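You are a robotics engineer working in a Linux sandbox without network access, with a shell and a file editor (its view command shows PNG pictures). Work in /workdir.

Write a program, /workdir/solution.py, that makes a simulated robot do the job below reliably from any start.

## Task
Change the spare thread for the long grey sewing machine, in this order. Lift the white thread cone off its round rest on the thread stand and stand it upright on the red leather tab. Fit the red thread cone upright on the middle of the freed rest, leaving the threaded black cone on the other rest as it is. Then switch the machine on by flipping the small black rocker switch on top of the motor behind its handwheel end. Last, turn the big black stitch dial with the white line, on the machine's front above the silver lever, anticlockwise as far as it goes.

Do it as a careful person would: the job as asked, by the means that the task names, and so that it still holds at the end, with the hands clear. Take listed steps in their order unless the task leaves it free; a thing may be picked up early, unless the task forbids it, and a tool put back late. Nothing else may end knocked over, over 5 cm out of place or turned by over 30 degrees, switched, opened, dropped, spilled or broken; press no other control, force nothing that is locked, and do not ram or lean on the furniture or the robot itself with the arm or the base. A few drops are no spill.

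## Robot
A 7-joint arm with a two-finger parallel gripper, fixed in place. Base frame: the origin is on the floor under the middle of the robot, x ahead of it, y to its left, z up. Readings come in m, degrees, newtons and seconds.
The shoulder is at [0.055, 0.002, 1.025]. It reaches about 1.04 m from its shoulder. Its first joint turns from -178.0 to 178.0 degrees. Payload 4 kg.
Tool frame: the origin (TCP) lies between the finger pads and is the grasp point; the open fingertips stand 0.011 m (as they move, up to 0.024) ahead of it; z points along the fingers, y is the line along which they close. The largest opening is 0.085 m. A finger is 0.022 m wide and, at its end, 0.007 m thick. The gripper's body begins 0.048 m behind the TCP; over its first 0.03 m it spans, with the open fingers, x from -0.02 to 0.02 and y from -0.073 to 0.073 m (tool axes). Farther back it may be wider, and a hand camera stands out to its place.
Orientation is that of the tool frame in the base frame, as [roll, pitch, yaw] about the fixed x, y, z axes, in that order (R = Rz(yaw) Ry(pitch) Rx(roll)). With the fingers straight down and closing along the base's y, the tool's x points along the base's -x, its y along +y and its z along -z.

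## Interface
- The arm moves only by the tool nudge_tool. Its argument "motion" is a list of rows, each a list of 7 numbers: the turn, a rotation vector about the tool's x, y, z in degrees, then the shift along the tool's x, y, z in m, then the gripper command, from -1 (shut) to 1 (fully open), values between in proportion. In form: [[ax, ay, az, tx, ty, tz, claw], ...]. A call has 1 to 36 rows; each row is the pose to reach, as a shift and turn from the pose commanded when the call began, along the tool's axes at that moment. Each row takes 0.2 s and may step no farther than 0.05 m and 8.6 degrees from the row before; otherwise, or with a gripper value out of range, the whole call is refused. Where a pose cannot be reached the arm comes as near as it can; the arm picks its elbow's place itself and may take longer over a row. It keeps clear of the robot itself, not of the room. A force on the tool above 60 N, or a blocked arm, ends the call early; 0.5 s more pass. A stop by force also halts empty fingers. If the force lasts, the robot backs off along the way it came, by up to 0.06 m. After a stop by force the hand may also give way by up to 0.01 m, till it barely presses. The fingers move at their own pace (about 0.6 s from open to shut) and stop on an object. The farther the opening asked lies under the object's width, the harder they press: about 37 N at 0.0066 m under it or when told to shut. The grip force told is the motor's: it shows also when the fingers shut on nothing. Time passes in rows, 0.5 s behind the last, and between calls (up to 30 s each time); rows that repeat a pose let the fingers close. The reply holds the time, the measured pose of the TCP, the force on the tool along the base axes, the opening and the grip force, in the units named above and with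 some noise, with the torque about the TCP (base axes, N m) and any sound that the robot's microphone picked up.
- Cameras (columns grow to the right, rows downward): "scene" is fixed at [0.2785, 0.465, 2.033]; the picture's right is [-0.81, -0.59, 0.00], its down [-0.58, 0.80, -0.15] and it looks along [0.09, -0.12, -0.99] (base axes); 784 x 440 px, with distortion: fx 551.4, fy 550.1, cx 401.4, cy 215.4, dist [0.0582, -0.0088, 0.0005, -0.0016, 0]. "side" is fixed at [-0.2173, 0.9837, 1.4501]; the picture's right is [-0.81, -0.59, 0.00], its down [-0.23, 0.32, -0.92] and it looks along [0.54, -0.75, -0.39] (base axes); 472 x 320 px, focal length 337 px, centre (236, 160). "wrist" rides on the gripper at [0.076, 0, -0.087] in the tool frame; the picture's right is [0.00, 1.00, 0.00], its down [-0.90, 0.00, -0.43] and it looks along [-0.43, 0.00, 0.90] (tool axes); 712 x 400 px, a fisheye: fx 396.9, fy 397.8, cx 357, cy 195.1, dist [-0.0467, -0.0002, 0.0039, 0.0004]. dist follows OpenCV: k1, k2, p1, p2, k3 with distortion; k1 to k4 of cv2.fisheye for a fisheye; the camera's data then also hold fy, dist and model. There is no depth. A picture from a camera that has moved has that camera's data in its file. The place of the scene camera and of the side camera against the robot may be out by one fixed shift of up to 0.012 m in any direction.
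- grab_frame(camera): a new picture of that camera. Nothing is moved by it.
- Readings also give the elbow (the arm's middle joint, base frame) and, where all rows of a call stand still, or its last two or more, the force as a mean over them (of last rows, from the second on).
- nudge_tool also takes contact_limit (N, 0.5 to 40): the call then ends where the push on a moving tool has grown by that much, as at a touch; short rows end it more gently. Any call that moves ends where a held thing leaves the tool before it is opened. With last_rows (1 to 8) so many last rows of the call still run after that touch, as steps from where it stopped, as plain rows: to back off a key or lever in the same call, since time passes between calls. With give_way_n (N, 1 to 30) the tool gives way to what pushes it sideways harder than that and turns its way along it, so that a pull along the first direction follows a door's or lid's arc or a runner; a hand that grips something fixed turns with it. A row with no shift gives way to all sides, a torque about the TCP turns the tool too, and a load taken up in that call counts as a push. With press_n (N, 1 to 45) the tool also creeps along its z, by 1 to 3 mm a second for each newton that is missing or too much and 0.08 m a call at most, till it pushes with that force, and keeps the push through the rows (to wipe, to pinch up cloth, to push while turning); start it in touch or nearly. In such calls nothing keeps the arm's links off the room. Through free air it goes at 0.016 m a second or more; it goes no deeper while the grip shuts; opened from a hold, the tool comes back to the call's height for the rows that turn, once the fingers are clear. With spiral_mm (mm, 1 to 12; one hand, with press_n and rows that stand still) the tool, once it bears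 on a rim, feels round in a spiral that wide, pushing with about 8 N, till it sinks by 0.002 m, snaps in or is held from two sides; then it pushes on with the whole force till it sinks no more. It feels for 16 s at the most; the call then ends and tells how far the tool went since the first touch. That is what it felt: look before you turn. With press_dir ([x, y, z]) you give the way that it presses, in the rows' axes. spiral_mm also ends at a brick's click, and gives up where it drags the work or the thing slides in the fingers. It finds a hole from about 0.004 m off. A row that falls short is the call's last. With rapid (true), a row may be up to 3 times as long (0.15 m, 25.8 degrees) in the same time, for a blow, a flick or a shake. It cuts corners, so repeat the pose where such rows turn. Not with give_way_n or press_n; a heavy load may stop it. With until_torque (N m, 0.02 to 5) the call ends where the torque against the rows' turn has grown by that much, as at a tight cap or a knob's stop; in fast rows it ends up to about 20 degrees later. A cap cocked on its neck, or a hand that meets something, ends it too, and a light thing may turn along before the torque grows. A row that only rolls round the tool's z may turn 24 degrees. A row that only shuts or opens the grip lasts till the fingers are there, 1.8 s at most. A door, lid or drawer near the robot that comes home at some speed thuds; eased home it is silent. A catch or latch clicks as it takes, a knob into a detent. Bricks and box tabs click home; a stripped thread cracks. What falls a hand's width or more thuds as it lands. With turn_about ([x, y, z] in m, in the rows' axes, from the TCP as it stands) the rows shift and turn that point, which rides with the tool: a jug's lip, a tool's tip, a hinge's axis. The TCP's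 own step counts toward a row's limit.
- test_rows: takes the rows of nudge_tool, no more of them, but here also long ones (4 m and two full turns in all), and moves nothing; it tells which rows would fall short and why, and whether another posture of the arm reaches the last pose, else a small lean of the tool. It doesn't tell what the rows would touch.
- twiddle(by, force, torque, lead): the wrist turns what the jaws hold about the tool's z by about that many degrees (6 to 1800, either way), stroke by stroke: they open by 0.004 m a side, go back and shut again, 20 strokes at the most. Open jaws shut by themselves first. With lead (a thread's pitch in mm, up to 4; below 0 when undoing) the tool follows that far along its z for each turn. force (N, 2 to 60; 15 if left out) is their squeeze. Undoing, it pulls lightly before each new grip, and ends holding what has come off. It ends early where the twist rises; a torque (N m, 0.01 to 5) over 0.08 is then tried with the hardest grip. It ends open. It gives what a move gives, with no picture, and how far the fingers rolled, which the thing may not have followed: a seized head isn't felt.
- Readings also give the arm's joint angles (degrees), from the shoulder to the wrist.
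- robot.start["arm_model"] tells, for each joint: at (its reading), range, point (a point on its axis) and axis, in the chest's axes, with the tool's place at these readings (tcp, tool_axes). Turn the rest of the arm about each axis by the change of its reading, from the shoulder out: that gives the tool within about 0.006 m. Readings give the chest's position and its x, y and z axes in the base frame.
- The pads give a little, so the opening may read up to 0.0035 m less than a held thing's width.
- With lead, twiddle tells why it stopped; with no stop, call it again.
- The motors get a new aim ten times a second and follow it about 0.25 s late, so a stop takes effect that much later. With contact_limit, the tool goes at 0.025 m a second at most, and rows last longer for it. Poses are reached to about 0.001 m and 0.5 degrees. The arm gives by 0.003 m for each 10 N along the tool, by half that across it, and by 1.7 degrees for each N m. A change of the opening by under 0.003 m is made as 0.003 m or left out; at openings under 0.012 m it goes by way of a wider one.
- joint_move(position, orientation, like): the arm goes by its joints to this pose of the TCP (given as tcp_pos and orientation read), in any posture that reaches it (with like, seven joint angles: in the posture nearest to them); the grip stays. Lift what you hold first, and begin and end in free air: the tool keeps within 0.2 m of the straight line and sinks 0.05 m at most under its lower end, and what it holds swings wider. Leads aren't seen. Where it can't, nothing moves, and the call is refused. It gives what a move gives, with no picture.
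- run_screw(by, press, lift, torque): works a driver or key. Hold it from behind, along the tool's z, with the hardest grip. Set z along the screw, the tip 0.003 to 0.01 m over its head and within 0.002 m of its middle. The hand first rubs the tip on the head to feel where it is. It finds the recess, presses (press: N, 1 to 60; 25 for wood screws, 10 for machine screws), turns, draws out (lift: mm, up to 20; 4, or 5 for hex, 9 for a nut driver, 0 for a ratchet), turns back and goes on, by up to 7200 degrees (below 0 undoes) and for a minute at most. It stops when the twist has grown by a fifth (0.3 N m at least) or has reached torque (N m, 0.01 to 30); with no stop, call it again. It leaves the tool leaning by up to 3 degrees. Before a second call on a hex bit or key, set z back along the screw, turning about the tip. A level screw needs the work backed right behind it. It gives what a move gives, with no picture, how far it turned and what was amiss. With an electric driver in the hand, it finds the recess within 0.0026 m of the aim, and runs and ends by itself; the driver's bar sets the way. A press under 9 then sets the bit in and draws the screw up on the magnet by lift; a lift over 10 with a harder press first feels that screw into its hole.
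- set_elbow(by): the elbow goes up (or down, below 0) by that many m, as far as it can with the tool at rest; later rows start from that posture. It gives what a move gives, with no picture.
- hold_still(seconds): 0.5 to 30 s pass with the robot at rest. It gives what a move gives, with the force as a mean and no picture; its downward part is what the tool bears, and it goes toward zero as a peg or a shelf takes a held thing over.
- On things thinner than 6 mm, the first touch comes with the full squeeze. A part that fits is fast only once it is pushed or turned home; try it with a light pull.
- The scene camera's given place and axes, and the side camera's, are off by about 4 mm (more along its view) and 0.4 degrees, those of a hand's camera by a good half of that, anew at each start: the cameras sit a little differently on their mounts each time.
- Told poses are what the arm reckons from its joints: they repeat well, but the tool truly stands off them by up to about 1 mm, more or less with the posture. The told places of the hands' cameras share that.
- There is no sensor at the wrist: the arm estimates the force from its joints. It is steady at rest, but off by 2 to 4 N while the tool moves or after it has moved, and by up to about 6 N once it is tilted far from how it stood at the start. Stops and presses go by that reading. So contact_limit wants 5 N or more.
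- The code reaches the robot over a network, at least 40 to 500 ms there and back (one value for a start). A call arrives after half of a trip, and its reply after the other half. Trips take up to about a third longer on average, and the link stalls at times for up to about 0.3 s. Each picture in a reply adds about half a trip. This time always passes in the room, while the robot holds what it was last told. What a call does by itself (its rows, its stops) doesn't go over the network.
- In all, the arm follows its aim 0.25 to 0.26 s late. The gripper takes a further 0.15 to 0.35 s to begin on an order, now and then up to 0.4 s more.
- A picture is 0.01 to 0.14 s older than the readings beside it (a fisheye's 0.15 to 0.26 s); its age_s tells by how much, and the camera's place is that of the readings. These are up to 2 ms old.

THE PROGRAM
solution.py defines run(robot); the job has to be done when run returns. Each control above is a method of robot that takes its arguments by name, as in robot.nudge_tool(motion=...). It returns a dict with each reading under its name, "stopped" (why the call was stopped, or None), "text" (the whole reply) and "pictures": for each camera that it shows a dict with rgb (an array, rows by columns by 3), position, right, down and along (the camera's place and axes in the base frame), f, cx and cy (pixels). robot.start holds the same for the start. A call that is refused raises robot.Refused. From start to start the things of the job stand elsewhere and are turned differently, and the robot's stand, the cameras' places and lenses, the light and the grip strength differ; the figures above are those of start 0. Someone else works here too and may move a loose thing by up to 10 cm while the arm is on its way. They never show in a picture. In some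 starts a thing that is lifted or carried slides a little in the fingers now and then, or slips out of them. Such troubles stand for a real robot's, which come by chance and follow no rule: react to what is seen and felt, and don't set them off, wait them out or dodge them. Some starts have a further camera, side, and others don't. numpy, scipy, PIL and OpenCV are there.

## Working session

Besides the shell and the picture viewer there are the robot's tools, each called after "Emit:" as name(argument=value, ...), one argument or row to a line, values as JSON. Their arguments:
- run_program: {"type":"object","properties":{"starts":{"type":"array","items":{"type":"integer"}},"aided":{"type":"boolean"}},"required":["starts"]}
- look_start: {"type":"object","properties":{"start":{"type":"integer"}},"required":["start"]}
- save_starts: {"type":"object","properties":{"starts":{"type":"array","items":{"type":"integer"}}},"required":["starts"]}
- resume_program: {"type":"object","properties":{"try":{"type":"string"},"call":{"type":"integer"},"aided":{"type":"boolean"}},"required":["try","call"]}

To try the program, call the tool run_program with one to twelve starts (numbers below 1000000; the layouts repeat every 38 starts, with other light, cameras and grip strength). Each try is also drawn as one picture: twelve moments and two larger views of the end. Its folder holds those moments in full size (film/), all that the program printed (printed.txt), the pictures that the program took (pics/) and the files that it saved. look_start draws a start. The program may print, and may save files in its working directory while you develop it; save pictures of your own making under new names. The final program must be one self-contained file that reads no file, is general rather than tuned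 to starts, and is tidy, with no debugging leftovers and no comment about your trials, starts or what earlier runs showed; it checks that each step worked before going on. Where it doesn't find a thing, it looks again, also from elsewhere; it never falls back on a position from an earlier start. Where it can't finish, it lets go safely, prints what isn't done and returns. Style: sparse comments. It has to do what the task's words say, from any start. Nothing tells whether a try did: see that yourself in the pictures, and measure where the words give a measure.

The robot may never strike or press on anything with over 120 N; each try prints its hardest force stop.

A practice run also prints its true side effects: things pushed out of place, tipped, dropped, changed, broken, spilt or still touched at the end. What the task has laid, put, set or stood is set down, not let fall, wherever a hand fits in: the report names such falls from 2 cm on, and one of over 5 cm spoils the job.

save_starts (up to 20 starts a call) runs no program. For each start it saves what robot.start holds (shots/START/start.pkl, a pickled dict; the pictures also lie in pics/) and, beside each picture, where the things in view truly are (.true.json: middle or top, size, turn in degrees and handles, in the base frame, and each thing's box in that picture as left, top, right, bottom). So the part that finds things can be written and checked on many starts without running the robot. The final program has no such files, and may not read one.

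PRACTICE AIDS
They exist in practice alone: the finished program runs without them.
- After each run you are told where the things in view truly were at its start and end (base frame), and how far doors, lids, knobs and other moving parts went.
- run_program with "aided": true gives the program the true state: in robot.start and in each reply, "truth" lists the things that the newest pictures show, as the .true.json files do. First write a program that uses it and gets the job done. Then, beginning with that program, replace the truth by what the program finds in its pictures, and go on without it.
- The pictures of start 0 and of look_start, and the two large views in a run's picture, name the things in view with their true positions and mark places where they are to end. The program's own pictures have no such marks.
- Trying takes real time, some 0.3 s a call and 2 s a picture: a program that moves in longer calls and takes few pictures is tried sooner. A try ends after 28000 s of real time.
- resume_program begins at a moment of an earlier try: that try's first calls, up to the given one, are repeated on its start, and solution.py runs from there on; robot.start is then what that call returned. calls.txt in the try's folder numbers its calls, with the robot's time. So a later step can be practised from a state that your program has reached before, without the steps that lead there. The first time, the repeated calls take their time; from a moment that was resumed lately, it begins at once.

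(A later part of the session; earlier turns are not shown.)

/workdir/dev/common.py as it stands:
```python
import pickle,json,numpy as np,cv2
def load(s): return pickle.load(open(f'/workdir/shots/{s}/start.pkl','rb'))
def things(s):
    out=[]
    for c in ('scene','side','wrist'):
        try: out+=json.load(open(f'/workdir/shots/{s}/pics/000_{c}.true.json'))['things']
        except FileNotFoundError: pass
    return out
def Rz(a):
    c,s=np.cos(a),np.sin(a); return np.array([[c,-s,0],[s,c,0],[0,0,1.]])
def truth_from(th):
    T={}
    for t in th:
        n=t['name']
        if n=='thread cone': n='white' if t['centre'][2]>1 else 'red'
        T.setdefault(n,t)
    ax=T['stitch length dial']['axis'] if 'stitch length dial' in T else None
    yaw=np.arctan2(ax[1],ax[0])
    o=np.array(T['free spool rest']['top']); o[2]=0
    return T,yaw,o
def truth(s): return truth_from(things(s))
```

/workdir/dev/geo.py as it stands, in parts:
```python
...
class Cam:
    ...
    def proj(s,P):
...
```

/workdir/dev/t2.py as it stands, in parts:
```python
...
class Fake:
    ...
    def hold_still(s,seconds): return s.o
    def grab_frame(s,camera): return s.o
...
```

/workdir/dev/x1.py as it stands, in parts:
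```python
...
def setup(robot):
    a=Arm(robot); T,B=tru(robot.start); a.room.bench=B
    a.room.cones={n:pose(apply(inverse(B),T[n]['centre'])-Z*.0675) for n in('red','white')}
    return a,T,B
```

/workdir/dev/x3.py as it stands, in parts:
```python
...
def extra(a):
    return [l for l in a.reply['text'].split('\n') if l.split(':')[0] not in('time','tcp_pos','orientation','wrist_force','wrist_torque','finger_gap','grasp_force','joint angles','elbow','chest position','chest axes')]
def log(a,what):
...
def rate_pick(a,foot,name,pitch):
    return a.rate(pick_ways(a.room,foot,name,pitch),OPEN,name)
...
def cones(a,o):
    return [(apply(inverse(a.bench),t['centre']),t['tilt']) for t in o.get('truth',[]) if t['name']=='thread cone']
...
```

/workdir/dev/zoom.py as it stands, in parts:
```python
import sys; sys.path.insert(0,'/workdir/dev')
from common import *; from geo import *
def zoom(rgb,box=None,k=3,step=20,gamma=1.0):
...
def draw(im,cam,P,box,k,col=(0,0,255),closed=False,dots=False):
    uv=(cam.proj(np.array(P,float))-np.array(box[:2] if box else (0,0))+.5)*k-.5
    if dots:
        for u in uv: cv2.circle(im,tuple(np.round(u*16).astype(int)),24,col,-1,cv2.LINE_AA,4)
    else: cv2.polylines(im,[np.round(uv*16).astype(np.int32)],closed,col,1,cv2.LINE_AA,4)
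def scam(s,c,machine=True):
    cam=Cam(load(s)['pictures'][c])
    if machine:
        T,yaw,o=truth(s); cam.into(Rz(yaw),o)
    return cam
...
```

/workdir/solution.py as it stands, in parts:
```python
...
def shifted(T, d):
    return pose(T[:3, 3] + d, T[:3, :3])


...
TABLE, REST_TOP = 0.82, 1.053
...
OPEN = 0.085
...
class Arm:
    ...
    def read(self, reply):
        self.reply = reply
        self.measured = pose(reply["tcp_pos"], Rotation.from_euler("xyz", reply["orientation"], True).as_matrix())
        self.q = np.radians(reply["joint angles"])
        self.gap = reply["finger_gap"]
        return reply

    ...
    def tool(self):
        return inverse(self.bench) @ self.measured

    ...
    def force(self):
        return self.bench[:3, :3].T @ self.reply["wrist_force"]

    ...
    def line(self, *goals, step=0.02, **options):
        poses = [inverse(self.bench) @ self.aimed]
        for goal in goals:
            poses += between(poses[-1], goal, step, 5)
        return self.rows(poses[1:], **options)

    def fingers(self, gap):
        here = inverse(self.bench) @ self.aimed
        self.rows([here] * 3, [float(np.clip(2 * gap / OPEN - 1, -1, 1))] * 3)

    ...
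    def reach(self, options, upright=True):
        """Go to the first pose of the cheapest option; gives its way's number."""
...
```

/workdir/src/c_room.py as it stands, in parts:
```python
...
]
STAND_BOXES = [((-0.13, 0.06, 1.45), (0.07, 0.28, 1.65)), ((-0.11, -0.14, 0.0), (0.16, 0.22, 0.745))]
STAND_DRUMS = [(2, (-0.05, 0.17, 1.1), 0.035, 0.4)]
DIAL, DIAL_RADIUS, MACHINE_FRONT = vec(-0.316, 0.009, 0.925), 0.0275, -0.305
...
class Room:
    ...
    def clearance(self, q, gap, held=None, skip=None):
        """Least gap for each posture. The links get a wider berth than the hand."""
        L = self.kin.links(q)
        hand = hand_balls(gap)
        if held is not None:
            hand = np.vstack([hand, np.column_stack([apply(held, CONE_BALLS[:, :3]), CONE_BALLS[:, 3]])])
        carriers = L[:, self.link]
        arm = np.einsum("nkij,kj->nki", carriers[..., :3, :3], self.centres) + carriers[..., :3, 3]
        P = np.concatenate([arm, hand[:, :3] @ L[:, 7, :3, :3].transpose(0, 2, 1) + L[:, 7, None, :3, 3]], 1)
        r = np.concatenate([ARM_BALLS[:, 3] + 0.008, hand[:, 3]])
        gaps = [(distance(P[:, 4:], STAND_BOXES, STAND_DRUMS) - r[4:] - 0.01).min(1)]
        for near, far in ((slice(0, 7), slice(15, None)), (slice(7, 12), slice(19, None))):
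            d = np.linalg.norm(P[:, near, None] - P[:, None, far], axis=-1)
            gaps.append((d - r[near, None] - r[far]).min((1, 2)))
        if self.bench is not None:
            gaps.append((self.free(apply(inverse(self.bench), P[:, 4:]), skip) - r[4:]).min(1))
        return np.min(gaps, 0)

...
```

```bash
cd /workdir; cat > dev/t5.py <<'E'
import sys; sys.path.insert(0,'/workdir/dev'); sys.path.insert(0,'/workdir')
from zoom import *
import itertools, solution as S
ims=[]
cands=[]
for s in range(40):
  for c in('side','scene'):
    cam=scam(s,c,0); u=cam.proj(np.array([-.03,.17,1.53])); H,W=cam.rgb.shape[:2]
    if 10<u[0]<W-10 and 0<u[1]<H: cands.append((s,c))
print(cands)
for s,c in (cands*2)[:12]:
    cam=scam(s,c,0); u=cam.proj(np.array([-.0,.15,1.48])); H,W=cam.rgb.shape[:2]; h=int(min(cam.f[0]*.22/np.linalg.norm(cam.p-[0,.15,1.5]),150))
    x0=int(np.clip(u[0]-h,0,W-2*h)); y0=int(np.clip(u[1]-h,0,H-2*h)); box=(x0,y0,x0+2*h,y0+2*h); k=360/(2*h)
    im=cv2.resize(zoom(cam.rgb,box,k,1000,.7),(360,360))
    lo,hi=S.STAND_BOXES[0]
    cs=np.array(list(itertools.product(*zip(lo,hi))))
    for a,b in itertools.combinations(cs,2):
        if (a!=b).sum()==1: draw(im,cam,np.linspace(a,b,5),box,k,[(0,0,255),(0,255,0),(255,0,0)][int(np.argmax(a!=b))])
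    draw(im,cam,[(-.05,.17,.74),(-.05,.17,1.5)],box,k,(0,255,255))
    cv2.putText(im,f'{s}{c}',(5,25),0,.7,(0,255,255),2); ims.append(im)
cv2.imwrite('v/a.png',np.vstack([np.hstack(ims[i:i+4]) for i in (0,4,8)]))
E
python3 dev/t5.py
```

```text
[(1, 'side'), (2, 'side'), (3, 'side'), (4, 'side'), (4, 'scene'), (8, 'scene'), (9, 'side'), (9, 'scene'), (10, 'side'), (14, 'scene'), (15, 'scene'), (17, 'side'), (17, 'scene'), (20, 'side'), (21, 'scene'), (24, 'scene'), (27, 'scene'), (28, 'scene'), (29, 'side'), (30, 'side'), (34, 'side'), (37, 'side'), (38, 'side'), (39, 'scene')]
```

View /workdir/v/a.png

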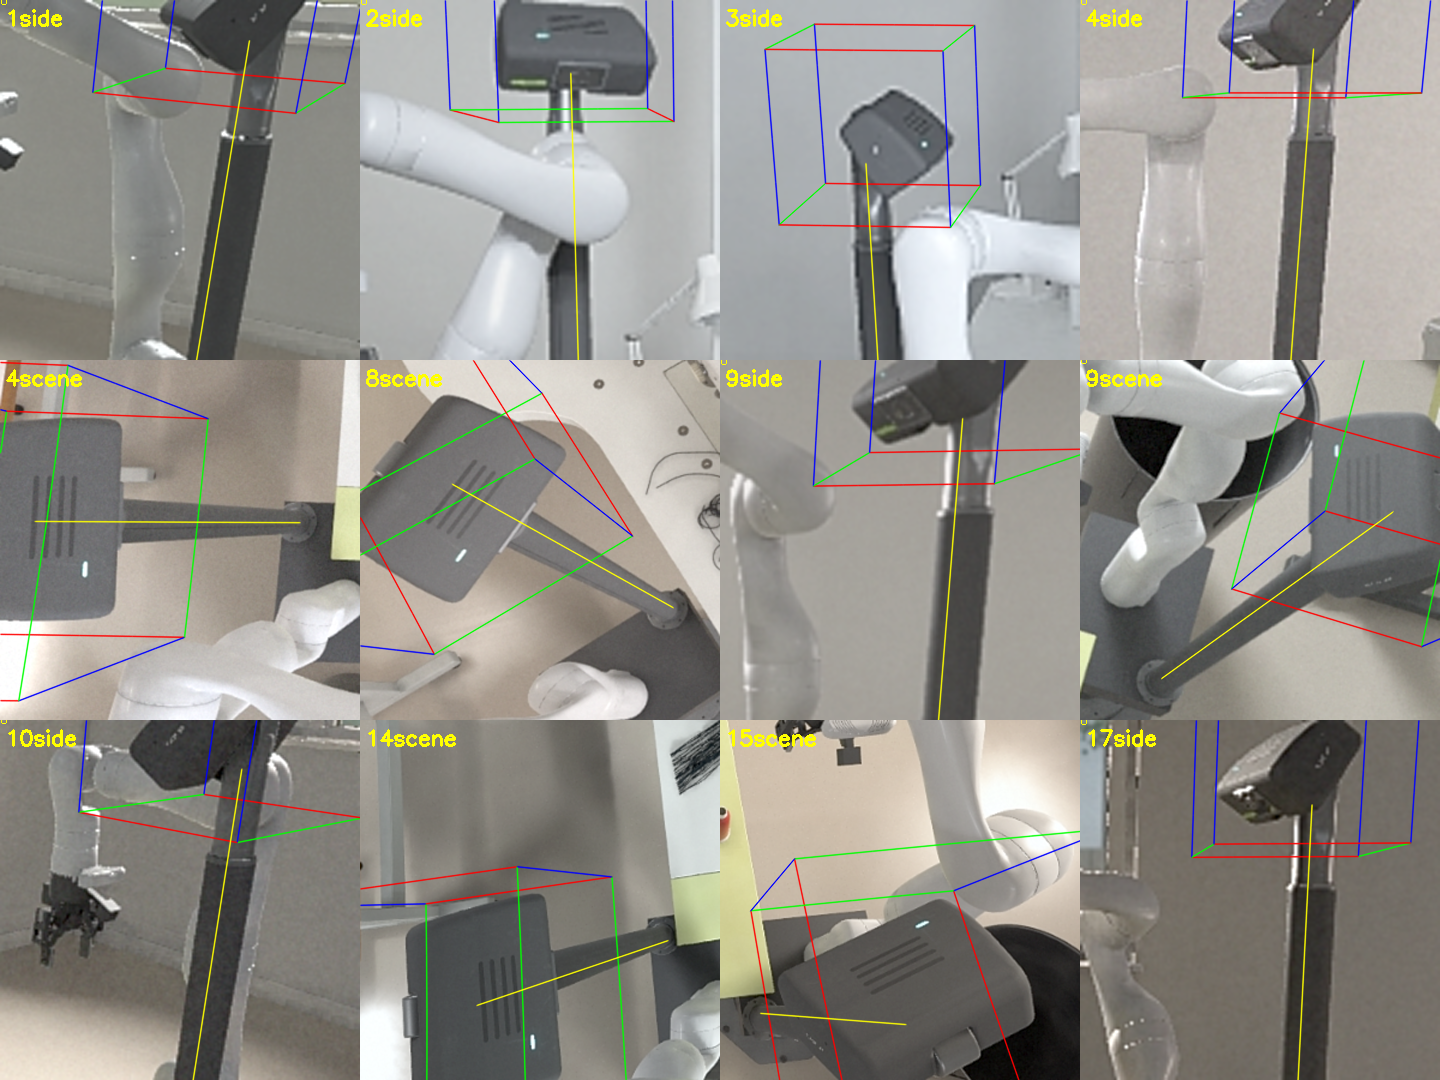

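```bash
cd /workdir; python3 - <<'E'
s=open('src/c_room.py').read()
s=s.replace('''STAND_BOXES = [((-0.13, 0.06, 1.45), (0.07, 0.28, 1.65)), ((-0.11, -0.14, 0.0), (0.16, 0.22, 0.745))]
STAND_DRUMS = [(2, (-0.05, 0.17, 1.1), 0.035, 0.4)]''','''STAND_BOXES = [((-0.11, -0.14, 0.0), (0.16, 0.22, 0.745))]
STAND_DRUMS = [(2, (-0.05, 0.17, 1.1), 0.03, 0.4), (2, (-0.045, 0.17, 1.55), 0.105, 0.068)]''').replace("- r[4:] - 0.01).min","- r[4:]).min")
open('src/c_room.py','w').write(s)
E
cat src/[a-d]*.py dev/x1.py dev/x3.py > solution.py
cat > dev/t6.py <<'E'
import sys,time; sys.path.insert(0,'dev'); sys.path.insert(0,'.')
import common; from solution import *
class F: pass
for n in range(40):
    r=F(); r.start=common.load(n); r.start['truth']=common.things(n)
    a,T,B=setup(r); c=a.room.clearance(a.q[None],OPEN)[0]; a.room.bench=None
    print(n,round(c,3),round(a.room.clearance(a.q[None],OPEN)[0],3),end=' | ')
E
python3 dev/t6.py; python3 dev/t2.py 0 8 12 17 | grep -E "START|pitch|way|FAIL|Error|TIME|^pre|^over"|cut -c1-200
```

```text
0 0.028 0.028 | 1 0.009 0.009 | 2 0.063 0.063 | 3 0.024 0.024 | 4 0.024 0.024 | 5 0.084 0.084 | 6 0.048 0.048 | 7 0.027 0.027 | 8 0.133 0.133 | 9 0.025 0.025 | 10 0.024 0.024 | 11 0.011 0.011 | 12 0.006 0.006 | 13 0.13 0.13 | 14 0.023 0.023 | 15 0.048 0.048 | 16 0.024 0.024 | 17 0.127 0.127 | 18 0.014 0.014 | 19 0.058 0.058 | 20 0.012 0.012 | 21 0.046 0.046 | 22 0.044 0.044 | 23 0.045 0.045 | 24 0.035 0.035 | 25 0.025 0.025 | 26 0.018 0.018 | 27 0.04 0.04 | 28 0.014 0.014 | 29 0.014 0.014 | 30 0.063 0.063 | 31 0.079 0.079 | 32 0.029 0.029 | 33 0.131 0.131 | 34 0.02 0.02 | 35 0.024 0.024 | 36 0.022 0.022 | 37 0.048 0.048 | 38 0.024 0.024 | 39 0.047 0.047 | START 0
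pitch {20: 8.7, 30: 8.3, 40: 8.1, 50: 8.0}
pre t 0.0 [-0.0455 -0.0455  1.2221] F [0. 0. 0.] M [0. 0. 0.] gap 0.0853 0.1 q [-99. -38. -93.  61. -63.  77.  32.] None []
over t 0.0 [-0.488 -0.203  1.016] F [0. 0. 0.] M [0. 0. 0.] gap 0.045 0.1 q [   0.   61. -107.  114.   26.   65.   52.] None []
pitch {20: 6.0, 30: 5.4, 40: 5.5, 50: 6.3}
pre t 0.0 [-0.2028 -0.4362  0.9545] F [0. 0. 0.] M [0. 0. 0.] gap 0.085 0.1 q [-50.  78. -87.  92.  18.  91.  95.] None []
over t 0.0 [-0.    -0.     1.238] F [0. 0. 0.] M [0. 0. 0.] gap 0.045 0.1 q [   8.   54. -104.   74.  100.   68.  -49.] None []
switch way 0 0 0
over t 0.0 [-0.1629 -0.059   1.1053] F [0. 0. 0.] M [0. 0. 0.] gap 0.045 0.1 q [ 36.  38. -59.  60.  52.  94. -83.] None []
dial ways 46
dial way (30, 180, 50)
pre t 0.0 [-0.3931 -0.024   0.9527] F [0. 0. 0.] M [0. 0. 0.] gap 0.072 0.1 q [ 93.  46. -29. 114.  91.  91. -30.] None []
TIME 6.69478440284729
START 8
pitch {20: 5.8, 30: 5.4, 40: 7.4}
pre t 0.0 [-0.0837 -0.0224  1.1875] F [0. 0. 0.] M [0. 0. 0.] gap 0.0851 0.0 q [  84.   31.   33.   70.  106.  -54. -104.] None []
over t 0.0 [-0.311 -0.327  1.008] F [0. 0. 0.] M [0. 0. 0.] gap 0.045 0.0 q [ 39.  47.  27.  74.  97. -81. -64.] None []
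pitch {20: 5.9, 30: 6.1, 40: 9.0}
pre t 0.0 [-0.4108 -0.2193  0.9387] F [0. 0. 0.] M [0. 0. 0.] gap 0.085 0.0 q [ 35.  47.  28. 109.  90. -90. -27.] None []
over t 0.0 [-0.     0.     1.238] F [0. 0. 0.] M [0. 0. 0.] gap 0.045 0.0 q [  69.   37.    0.   55.  119.  -39. -112.] None []
switch way 0 0 0
over t 0.0 [-0.1629 -0.059   1.1053] F [0. 0. 0.] M [0. 0. 0.] gap 0.045 0.0 q [  81.   40.   26.   44.  154.  -81. -153.] None []
dial ways 63
dial way (45, 0, 60)
pre t 0.0 [-0.3812 -0.0429  0.9549] F [0. 0. 0.] M [0. 0. 0.] gap 0.072 0.0 q [  -2.   55.  -52.  111.  136.  -44. -117.] None []
TIME 3.573378801345825
START 12
pitch {20: 6.4, 30: 6.2, 40: 6.6}
pre t 0.0 [-0.0612 -0.0612  1.1875] F [0. 0. 0.] M [0. 0. 0.] gap 0.0853 0.1 q [-98.  25. -43.  85.  -6.  19.  27.] None []
over t 0.0 [-0.424 -0.283  1.008] F [0. 0. 0.] M [0. 0. 0.] gap 0.045 0.1 q [-134.   32.  -38.  112.  -28.   81.  138.] None []
pitch {20: 4.3, 30: 4.0, 40: 4.6}
pre t 0.0 [-0.239  -0.4606  0.9545] F [0. 0. 0.] M [0. 0. 0.] gap 0.085 0.1 q [-143.   49.  -27.   86.  -30.   84.  131.] None []
over t 0.0 [0.    0.    1.238] F [0. 0. 0.] M [0. 0. 0.] gap 0.045 0.1 q [-66.  30.  -0.  60. -31.  36.  37.] None []
switch way 0 0 3
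over t 0.0 [-0.1666 -0.059   1.1039] F [0. 0. 0.] M [0. 0. 0.] gap 0.045 0.1 q [-49.  30.   0.  59.  13.  76.  47.] None []
dial ways 447
dial way (15, 180, 20)
pre t 0.0 [-0.3994  0.0012  0.9464] F [0. 0. 0.] M [0. 0. 0.] gap 0.072 0.1 q [  5.  45.   0. 119.  86.  76.  -4.] None []
TIME 4.752586126327515
START 17
pitch {20: 8.1, 30: 8.0, 40: 7.6, 50: 9.4}
pre t 0.0 [-0.0542 -0.0542  1.2018] F [0. 0. 0.] M [0. 0. 0.] gap 0.0851 0.1 q [50. 18. -0. 76.  7. 36. -9.] None []
over t 0.0 [-0.417 -0.344  1.008] F [0. 0. 0.] M [0. 0. 0.] gap 0.045 0.1 q [  4.  28. -42. 108. -17.  86. 138.] None []
pitch {50: 13.8}
pre t 0.0 [-0.3743 -0.215   0.9891] F [0. 0. 0.] M [0. 0. 0.] gap 0.085 0.1 q [  52.   37.  -75.  112.   63.   97. -148.] None []
over t 0.0 [-0.    -0.     1.246] F [0. 0. 0.] M [0. 0. 0.] gap 0.045 0.1 q [ 40.  51. -87.  20.  84.  87. -15.] None []
switch way 0 0 0
over t 0.0 [-0.1629 -0.059   1.1053] F [0. 0. 0.] M [0. 0. 0.] gap 0.045 0.1 q [ 46.  43. -53.  47.  54.  98. -80.] None []
dial ways 50
dial way (30, 180, 60)
pre t 0.0 [-0.3931 -0.0283  0.9465] F [0. 0. 0.] M [0. 0. 0.] gap 0.072 0.1 q [ 94.  51. -26. 109.  97.  93. -38.] None []
TIME 3.6118671894073486
```

Emit:
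run_program(
  starts=[3],
  aided=true,
)

```text
start 3: the program ran to its end; ended at 137 s after 96 calls; force stops 0; side effects: cone tipped; cone on the floor; cone was dropped, not set down; thread cone was let fall 5 cm into its place; picture: runs/005_start3/film.png
truly, at the start (base frame, m): thread cone middle [0.614, 0.516, 1.12], turned 90.0 degrees; leather tab middle [0.147, 0.243, 0.821], turned 19.0 degrees; thread cone middle [0.414, 0.23, 0.887], turned -119.0 degrees; free spool rest top [0.614, 0.516, 1.053], turned 90.0 degrees; machine power switch middle [0.443, 0.457, 1.015], turned to -12.0 degrees (shut -12.0, open 12.0); stitch length dial middle [0.298, 0.525, 0.925], turned to 60.0 degrees (shut 0.0, open 120.0); handwheel middle [0.362, 0.338, 0.984], turned to 0.0 degrees (shut 0.0, open 360.0)
truly, at the end (base frame, m): thread cone middle [-0.002, 0.491, 0.023], turned 60.0 degrees; leather tab middle [0.147, 0.243, 0.821], turned 19.0 degrees; thread cone middle [0.419, 0.233, 0.887], turned -120.0 degrees; free spool rest top [0.614, 0.516, 1.053], turned 90.0 degrees; machine power switch middle [0.443, 0.457, 1.015], turned to 12.0 degrees (shut -12.0, open 12.0); stitch length dial middle [0.298, 0.525, 0.925], turned to 1.1 degrees (shut 0.0, open 120.0); reverse lever middle [0.278, 0.525, 0.871], turned to -0.0 degrees (shut 0.0, open 22.0); oil reservoir lid middle [0.283, 0.415, 0.886], turned to -0.0 degrees (shut 0.0, open 110.0); thin cord middle [0.292, 0.587, 0.828]; thin cord middle [0.295, 0.579, 0.824]; thin cord middle [0.293, 0.588, 0.826]; thin cord middle [0.291, 0.592, 0.827]; thin cord middle [0.29, 0.597, 0.829]; thin cord middle [0.294, 0.579, 0.823]; thin cord middle [0.292, 0.587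, 0.825]; thin cord middle [0.29, 0.595, 0.825]
truly, parts that move: machine power switch turns from -12 (shut) to 12 (open) degrees: -12 at the start, -12 to 12 on the way, 12 at the end; stitch length dial turns from 0 (shut) to 120 (open) degrees: 60 at the start, -0 to 60 on the way, 1.1 at the end; handwheel turns from 0 (shut) to 360 (open) degrees: 0 at the start, 0 to 0 on the way, 0 at the end; winder tension knob turns from 0 (shut) to 180 (open) degrees: 90 at the start, 90 to 90 on the way, 90 at the end; bobbin winder latch turns from 0 (shut) to 46 (open) degrees: 0 at the start, 0 to 0 on the way, 0 at the end; oil reservoir lid turns from 0 (shut) to 110 (open) degrees: -0 at the start, -0 to -0 on the way, -0 at the end; reverse lever turns from 0 (shut) to 22 (open) degrees: -0 at the start, -0 to -0 on the way, -0 at the end
n about the tool's z of: [160.0, -190.0]"]
turn 12 t 120.1 [-0.3323  0.0036  0.9316] F [ 0.9  0.5 -0.9] M [ 0.13 -0.3  -0.22] gap 0.0552 19.1 q [ 79.  46. -26. 110.  98.  80. -11.] None ["joints allow a turn about the tool's z of: [160.0, -180.0]"]
turn 18 t 121.4 [-0.3324  0.0045  0.9322] F [ 0.5  0.  -2.3] M [ 0.22 -0.36 -0.18] gap 0.0552 19.3 q [ 79.  46. -26. 107.  94.  80.  -2.] None ["joints allow a turn about the tool's z of: [170.0, -170.0]"]
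turn 24 t 122.7 [-0.3323  0.0051  0.9325] F [ 0.6  0.9 -0.7] M [ 0.11 -0.18 -0.5 ] gap 0.0552 19.2 q [ 79.  46. -26. 104.  91.  80.   6.] None ["joints allow a turn about the tool's z of: [180.0, -160.0]"]
turn 30 t 124.1 [-0.3321  0.0059  0.9329] F [ 0.4 -0.9 -1.4] M [ 0.45 -0.58  0.18] gap 0.0552 19.3 q [ 79.  47. -27. 100.  88.  81.  15.] None ["joints allow a turn about the tool's z of: [190.0, -160.0]"]
turn 36 t 125.3 [-0.3323  0.0068  0.9331] F [ 0.6  0.2 -2. ] M [ 0.09 -0.47  0.4 ] gap 0.0552 18.7 q [ 79.  48. -27.  97.  84.  83.  23.] None ["joints allow a turn about the tool's z of: [200.0, -150.0]"]
turn 42 t 126.7 [-0.3323  0.0076  0.9333] F [-0.1  2.6 -1.1] M [ 0.2  -0.42 -0.07] gap 0.0548 19.0 q [ 79.  48. -27.  93.  82.  84.  31.] None ["joints allow a turn about the tool's z of: [210.0, -140.0]"]
turn 48 t 127.9 [-0.3325  0.0087  0.9334] F [ 1.1  3.8 -2.4] M [ 0.21 -0.47  0.18] gap 0.0548 18.6 q [ 79.  50. -27.  89.  80.  87.  39.] None ["joints allow a turn about the tool's z of: [220.0, -130.0]"]
turn 54 t 129.2 [-0.3323  0.0095  0.9334] F [ 0.8  3.2 -2. ] M [ 0.19 -0.42  0.28] gap 0.0548 18.9 q [ 80.  52. -27.  86.  78.  90.  47.] None ["joints allow a turn about the tool's z of: [230.0, -130.0]"]
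turn 60 t 130.5 [-0.3322  0.0105  0.9332] F [ 1.3  3.2 -2.9] M [ 0.15 -0.07  0.07] gap 0.0548 18.7 q [ 80.  53. -27.  82.  76.  92.  54.] None ["joints allow a turn about the tool's z of: [240.0, -120.0]"]
turn 66 t 132.7 [-0.3327  0.0113  0.9338] F [1.2 3.5 0.3] M [ 0.45 -0.1   0.12] gap 0.0539 18.8 q [ 81.  55. -26.  77.  75.  95.  61.] None ["joints allow a turn about the tool's z of: [240.0, -110.0]"]
turn 72 t 133.9 [-0.3325  0.0116  0.9331] F [-0.1  1.6 -1.5] M [ 0.1  -0.26 -0.01] gap 0.0548 21.7 q [ 81.  56. -26.  76.  74.  96.  62.] stopped in row 3: the torque grew by the amount asked; the commanded pose is now the measured one ["joints allow a turn about the tool's z of: [250.0, -110.0]", 'stopped in row 3: the torque grew by the amount asked; the commanded pose is now the measured one']
```

```bash
cd /workdir; sed 's/\["joints allow[^]]*\]"\]//; s/"joints allow[^]]*\]"//' runs/005_start3/printed.txt | cut -c1-260 | head -52
```

```text
pitch {20: 6.5, 30: 6.0, 40: 6.4, 50: 8.4}
pre t 10.0 [-0.061  -0.0616  1.1874] F [ 0.5  0.2 -1.1] M [ 0.23 -0.47 -0.21] gap 0.0851 0.0 q [  5.  21. -51.  92.  53.  19. -41.] None []
[(array([0.  , 0.  , 1.12]), 0), (array([-0.2  , -0.286,  0.887]), 0)]
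at t 12.4 [-0.0002  0.0004  1.1372] F [-1.3  0.2 -0.7] M [ 0.14 -0.58 -0.39] gap 0.0851 0.1 q [ 19.  33. -38.  81.  61.  18. -46.] None 
shut t 14.8 [-0.0005  0.0001  1.1374] F [-1.2  0.3 -0.4] M [ 0.19 -0.58 -0.31] gap 0.0431 39.7 q [ 19.  32. -38.  81.  61.  18. -47.] None ['mean force: [-1.33, 0.07, -0.42]', ]
lifted t 18.5 [-0.0002  0.0002  1.2369] F [ 0.1  0.5 -4.1] M [ 0.44 -0.61 -0.22] gap 0.0341 36.6 q [ 14.  33. -53.  67.  51.  36. -30.] None 
[(array([0.001, 0.001, 1.176]), 1), (array([-0.2  , -0.286,  0.887]), 0)]
DBG jm 27.3 [-19.  70. -95. 112.  11.  72.  83.] [  5.1  -5.2  -6.8  -8.8  -0.2 -10.1 -17.2] the held thing left the tool; the commanded pose is now the measured one
over t 29.0 [-0.4672 -0.2735  1.0082] F [-3.1 -0.4 -0.7] M [ 0.29 -0.4  -0.48] gap 0.0 31.8 q [-30.  69. -98. 121.  10.  60.  77.] None ['heard: thud']
low t 31.8 [-0.4673 -0.2727  0.9228] F [-4.5 -0.2  0.5] M [ 0.04 -0.67 -0.4 ] gap 0.0 32.3 q [-27.  76. -86. 125.  20.  53.  81.] None 
[(array([-0.616, -0.025,  0.023]), 97), (array([-0.2  , -0.286,  0.887]), 0)]
touch t 37.8 [-0.4673 -0.2723  0.9   ] F [-3.9  0.2  1.6] M [-0.06 -0.82 -0.36] gap 0.0 32.0 q [-27.  78. -83. 126.  23.  51.  82.] None 
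open t 39.7 [-0.4673 -0.2723  0.9   ] F [-3.8  0.1  1.7] M [-0.05 -0.79 -0.34] gap 0.07 0.0 q [-27.  78. -83. 126.  23.  51.  82.] None ['mean force: [-3.85, 0.15, 1.64]', ]
back t 41.6 [-0.3913 -0.3165  0.9579] F [-3.6 -1.3 -0.9] M [ 0.11 -0.51 -0.67] gap 0.07 0.0 q [-35.  75. -90. 112.  16.  72.  86.] None 
pitch {20: 4.7, 30: 4.1, 40: 4.4, 50: 6.9}
pre t 48.7 [-0.1563 -0.3614  0.9541] F [-3.8 -0.1  0. ] M [ 0.18 -0.7  -0.8 ] gap 0.0847 0.0 q [-42.  78. -85.  84.  16.  79.  88.] None []
[(array([-0.616, -0.025,  0.023]), 97), (array([-0.2  , -0.286,  0.887]), 0)]
at t 51.1 [-0.1999 -0.2854  0.9043] F [-2.8 -0.9 -0.1] M [ 0.25 -0.59 -0.69] gap 0.0847 0.0 q [-38.  80. -81.  97.  19.  62.  85.] None 
shut t 53.4 [-0.2001 -0.2856  0.9044] F [-3.6 -0.3 -0.1] M [ 0.22 -0.67 -0.62] gap 0.048 39.7 q [-38.  80. -81.  97.  20.  62.  85.] None ['mean force: [-3.51, -0.49, -0.01]', ]
lifted t 56.5 [-0.1999 -0.2855  0.9927] F [-3.6 -1.2  0. ] M [ 0.2  -0.63 -0.59] gap 0.0372 0.0 q [-39.  72. -88.  94.  14.  67.  80.] stopped in row 12: the held thing left the tool; the commanded pose is now the measured one [, 'stopped in row 12: the held t
[(array([-0.616, -0.025,  0.023]), 97), (array([-0.195, -0.283,  0.887]), 0)]
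over t 65.9 [-0.0002  0.0001  1.2387] F [-1.1  0.9 -1.6] M [ 0.32 -0.52 -0.53] gap 0.0 28.8 q [  8.  52. -95.  66.  92.  60. -41.] None []
low t 68.4 [0.0004 0.0001 1.1527] F [-0.3 -0.5  1. ] M [ 0.04 -0.02 -0.11] gap 0.0 28.5 q [  5.  56. -91.  79. 101.  54. -53.] None 
[(array([-0.616, -0.025,  0.023]), 97), (array([-0.195, -0.283,  0.887]), 0)]
touch t 74.2 [0.0006 0.0001 1.1338] F [-0.1  1.4  3.9] M [ 0.19 -0.43 -0.54] gap 0.0 28.6 q [  4.  57. -90.  81. 104.  53. -57.] None 
open t 76.5 [0.0005 0.0001 1.1336] F [-1.5  1.  -1. ] M [ 0.14 -0.42 -0.61] gap 0.0708 0.1 q [  4.  57. -90.  81. 104.  53. -57.] None ['mean force: [-1.19, 1.09, -0.95]', ]
back t 78.4 [-0.0611 -0.0614  1.1874] F [ 0.7  0.5 -1.3] M [ 0.22 -0.38 -0.27] gap 0.0708 0.0 q [ -6.  49. -98.  92.  97.  56. -59.] None 
switch way 0 0 0
over t 87.2 [-0.163  -0.0591  1.1062] F [-0.6  1.5 -1. ] M [-0.08 -0.34 -0.08] gap 0.0 30.8 q [ 36.  41. -55.  53.  52.  94. -75.] None []
near t 88.7 [-0.1624 -0.0589  1.0483] F [0.3 0.3 0.1] M [ 0.08 -0.21 -0.03] gap 0.0 31.0 q [ 34.  42. -54.  63.  52.  86. -80.] None 
0 0.0023 [-0.1  0.6 -0.4] 
1 0.001 [-0.1  1.3  0.1] 
2 0.0001 [-0.4  1.3  1.4] 
3 0.0001 [-0.1  1.3  2.8] 
4 0.0001 [0.2 1.1 4.8] 
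5 -0.0 [0.2 1.  6. ] 
6 -0.0 [0.1 1.  6.1] 
7 -0.0 [0.1 0.8 7.7] 
8 -0.0026 [ 1.  -0.4  5.3] [, 'heard: click']
9 -0.0025 [1.7 0.  6.2] 
10 -0.0025 [ 1.6 -0.1  7.6] 
11 -0.0025 [ 0. -1.  9.] 
12 -0.0026 [ 0.1 -1.2 10.4] 
13 -0.0026 [-0.1 -1.4 11.7] 
[{'name': 'machine power switch', 'centre': [0.443, 0.457, 1.015], 'moves': 'turns', 'axis': [0.0, 1.0, 0.0], 'pivot': [0.443, 0.457, 1.013], 'now': 12.0, 'shut_open': [-12.0, 12.0]}]
dial ways 74
dial way (30, 180, 50)
pre t 112.9 [-0.3932 -0.0238  0.9528] F [-0.3 -0.2 -0.4] M [ 0.18 -0.3  -0.19] gap 0.0719 0.1 q [ 86.  45. -29. 117.  96.  88. -30.] None []
at t 115.4 [-0.3321  0.0023  0.9296] F [ 0.8 -0.9 -1.9] M [ 0.3  -0.58 -0.04] gap 0.0719 0.2 q [ 80.  48. -24. 115. 105.  83. -29.] None 
shut t 117.5 [-0.3324  0.0026  0.9304] F [ 0.8  0.2 -0.9] M [ 0.21 -0.63 -0.05] gap 0.0552 19.4 q [ 80.  48. -24. 115. 105.  83. -30.] None ['mean force: [0.76, -0.22, -0.98]', ]
turn 6 t 118.8 [-0.3322  0.0031  0.931 ] F [-0.3  0.6 -0.9] M [ 0.01 -0.66 -0.18] gap 0.0552 19.3 q [ 79.  47. -25. 112. 101.  81. -20.] None 
turn 12 t 120.1 [-0.3323  0.0036  0.9316] F [ 0.9  0.5 -0.9] M [ 0.13 -0.3  -0.22] gap 0.0552 19.1 q [ 79.  46. -26. 110.  98.  80. -11.] None 
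```

View /workdir/runs/005_start3/film.png

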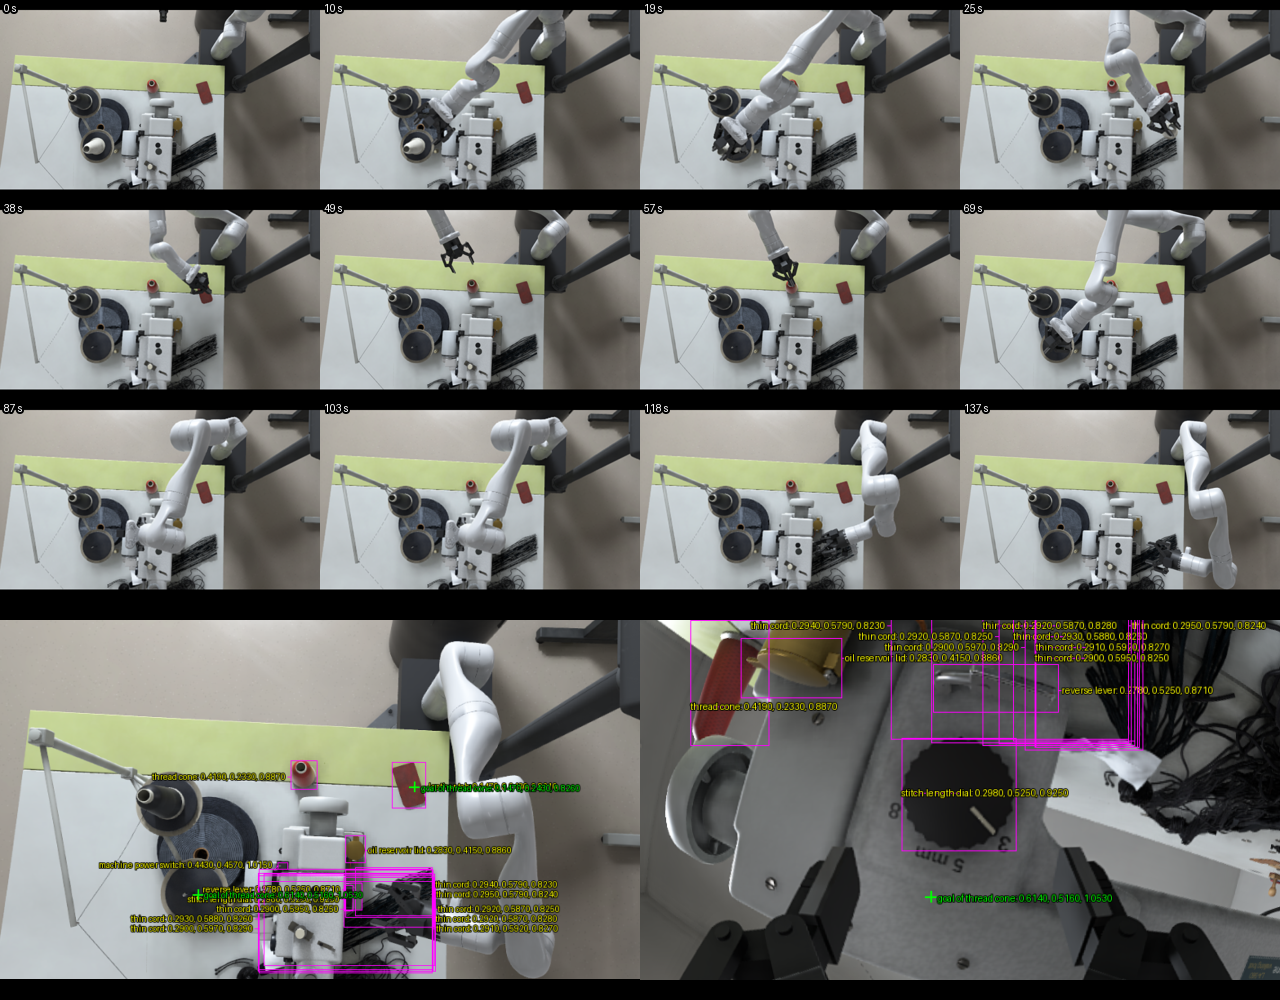

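```bash
cd /workdir; cat > dev/m.py <<'E'
import sys,pickle,cv2,numpy as np
run=sys.argv[1]; nc=int(sys.argv[2]); ims=[]
for n in sys.argv[3:]:
    try: im=pickle.load(open(f'{run}/{n}.pkl','rb'))['pic']['rgb'][:,:,::-1].copy()
    except FileNotFoundError: im=cv2.imread(f'{run}/{n}.png')
    k=min(1,1500/nc/712); im=cv2.resize(im,(int(712*k),int(400*k)),interpolation=cv2.INTER_AREA)
    cv2.putText(im,n,(5,20),0,.6,(0,255,255),2); ims.append(im)
while len(ims)%nc: ims.append(ims[0]*0)
cv2.imwrite('/workdir/v/a.png',np.vstack([np.hstack(ims[i:i+nc]) for i in range(0,len(ims),nc)]))
E
python3 dev/m.py runs/005_start3 3 white_pre white_shut white_lift red_pre red_shut red_over sw0 sw2 di0
```

```text
(no output)
```

View /workdir/v/a.png

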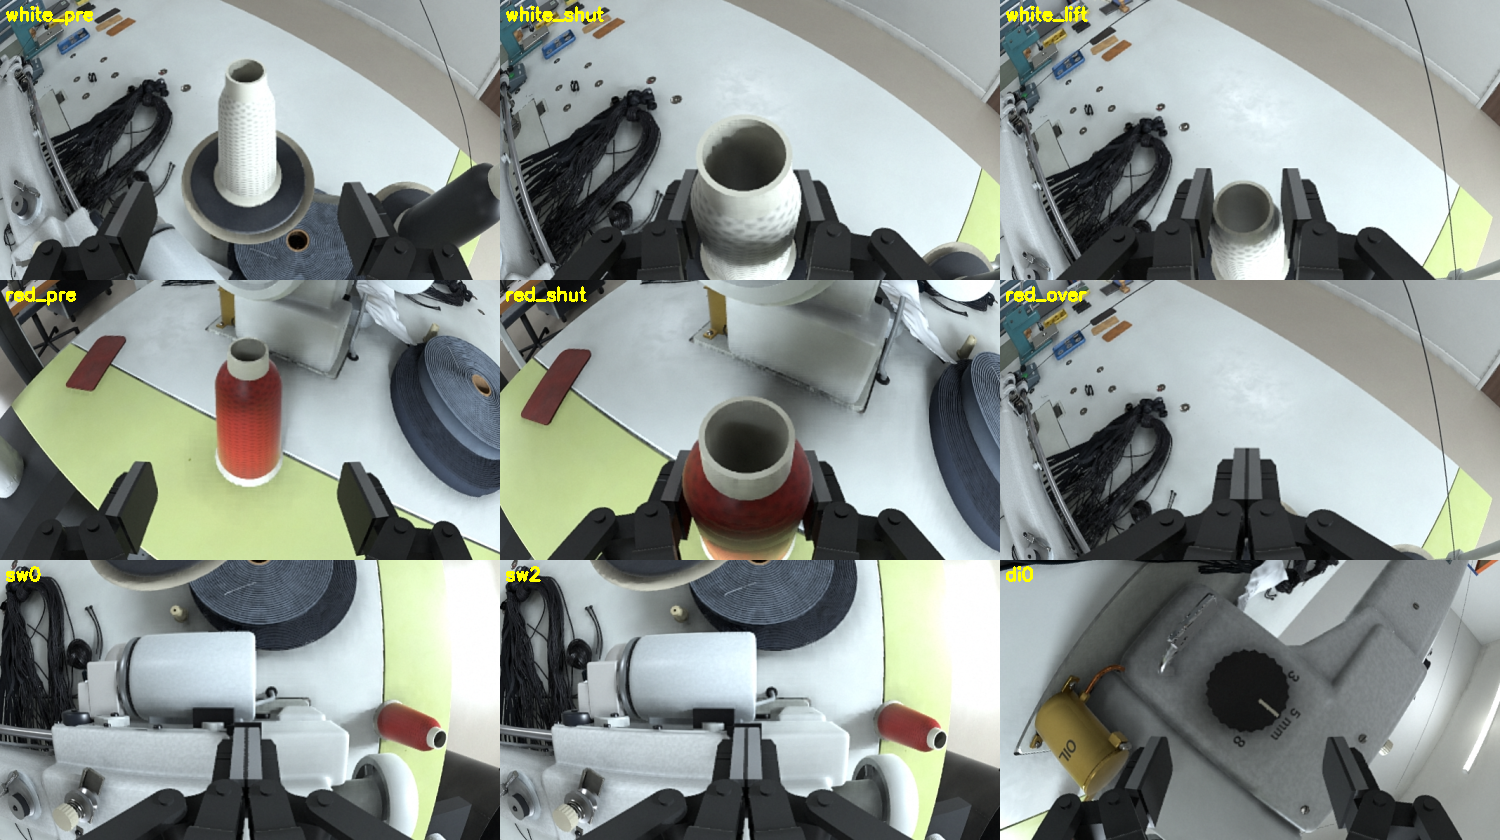

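```bash
cd /workdir; sed -i "s/'chest axes')\]/'chest axes','mean force') and 'joints allow' not in l]/" dev/x3.py; cat > dev/x4.py <<'E'
def run(robot):
    a,T,B=setup(robot)
    def wz():
        c=[c for c in cones(a,a.robot.grab_frame(camera='side')) if c[0][2]>1]
        return (c[0][0]-[0,0,1.1205]).round(3).tolist()+[c[0][1]] if c else None
    src=REST_TOP*Z
    o=rate_pick(a,src,'white',30); w=o.ways[a.reach(o)]
    for h,gap in ((.085,0),(.085,.039),(.06,0),(.06,.043),(.04,0)):
        G=shifted(w[2],(h-.085)*Z)
        a.line(G); a.fingers(gap); print('h',h,'gap',gap,a.gap,a.reply['grasp_force'],a.force.round(1))
        a.line(shifted(G,.015*Z),step=.003); print('  lifted',a.reply['time'],a.gap,a.reply['grasp_force'],a.force.round(1),wz(),a.reply['stopped'])
        a.read(robot.hold_still(seconds=3)); print('  held',a.reply['time'],a.gap,a.reply['grasp_force'],a.force.round(1),wz())
        a.line(shifted(G,-.005*Z),step=.001,contact_limit=5); print('  down',a.tool[2,3]-G[2,3],a.force.round(1),a.reply['stopped'])
        a.fingers(.075)
E
cat src/[a-d]*.py dev/x1.py dev/x3.py dev/x4.py > solution.py
```

```text
(no output)
```

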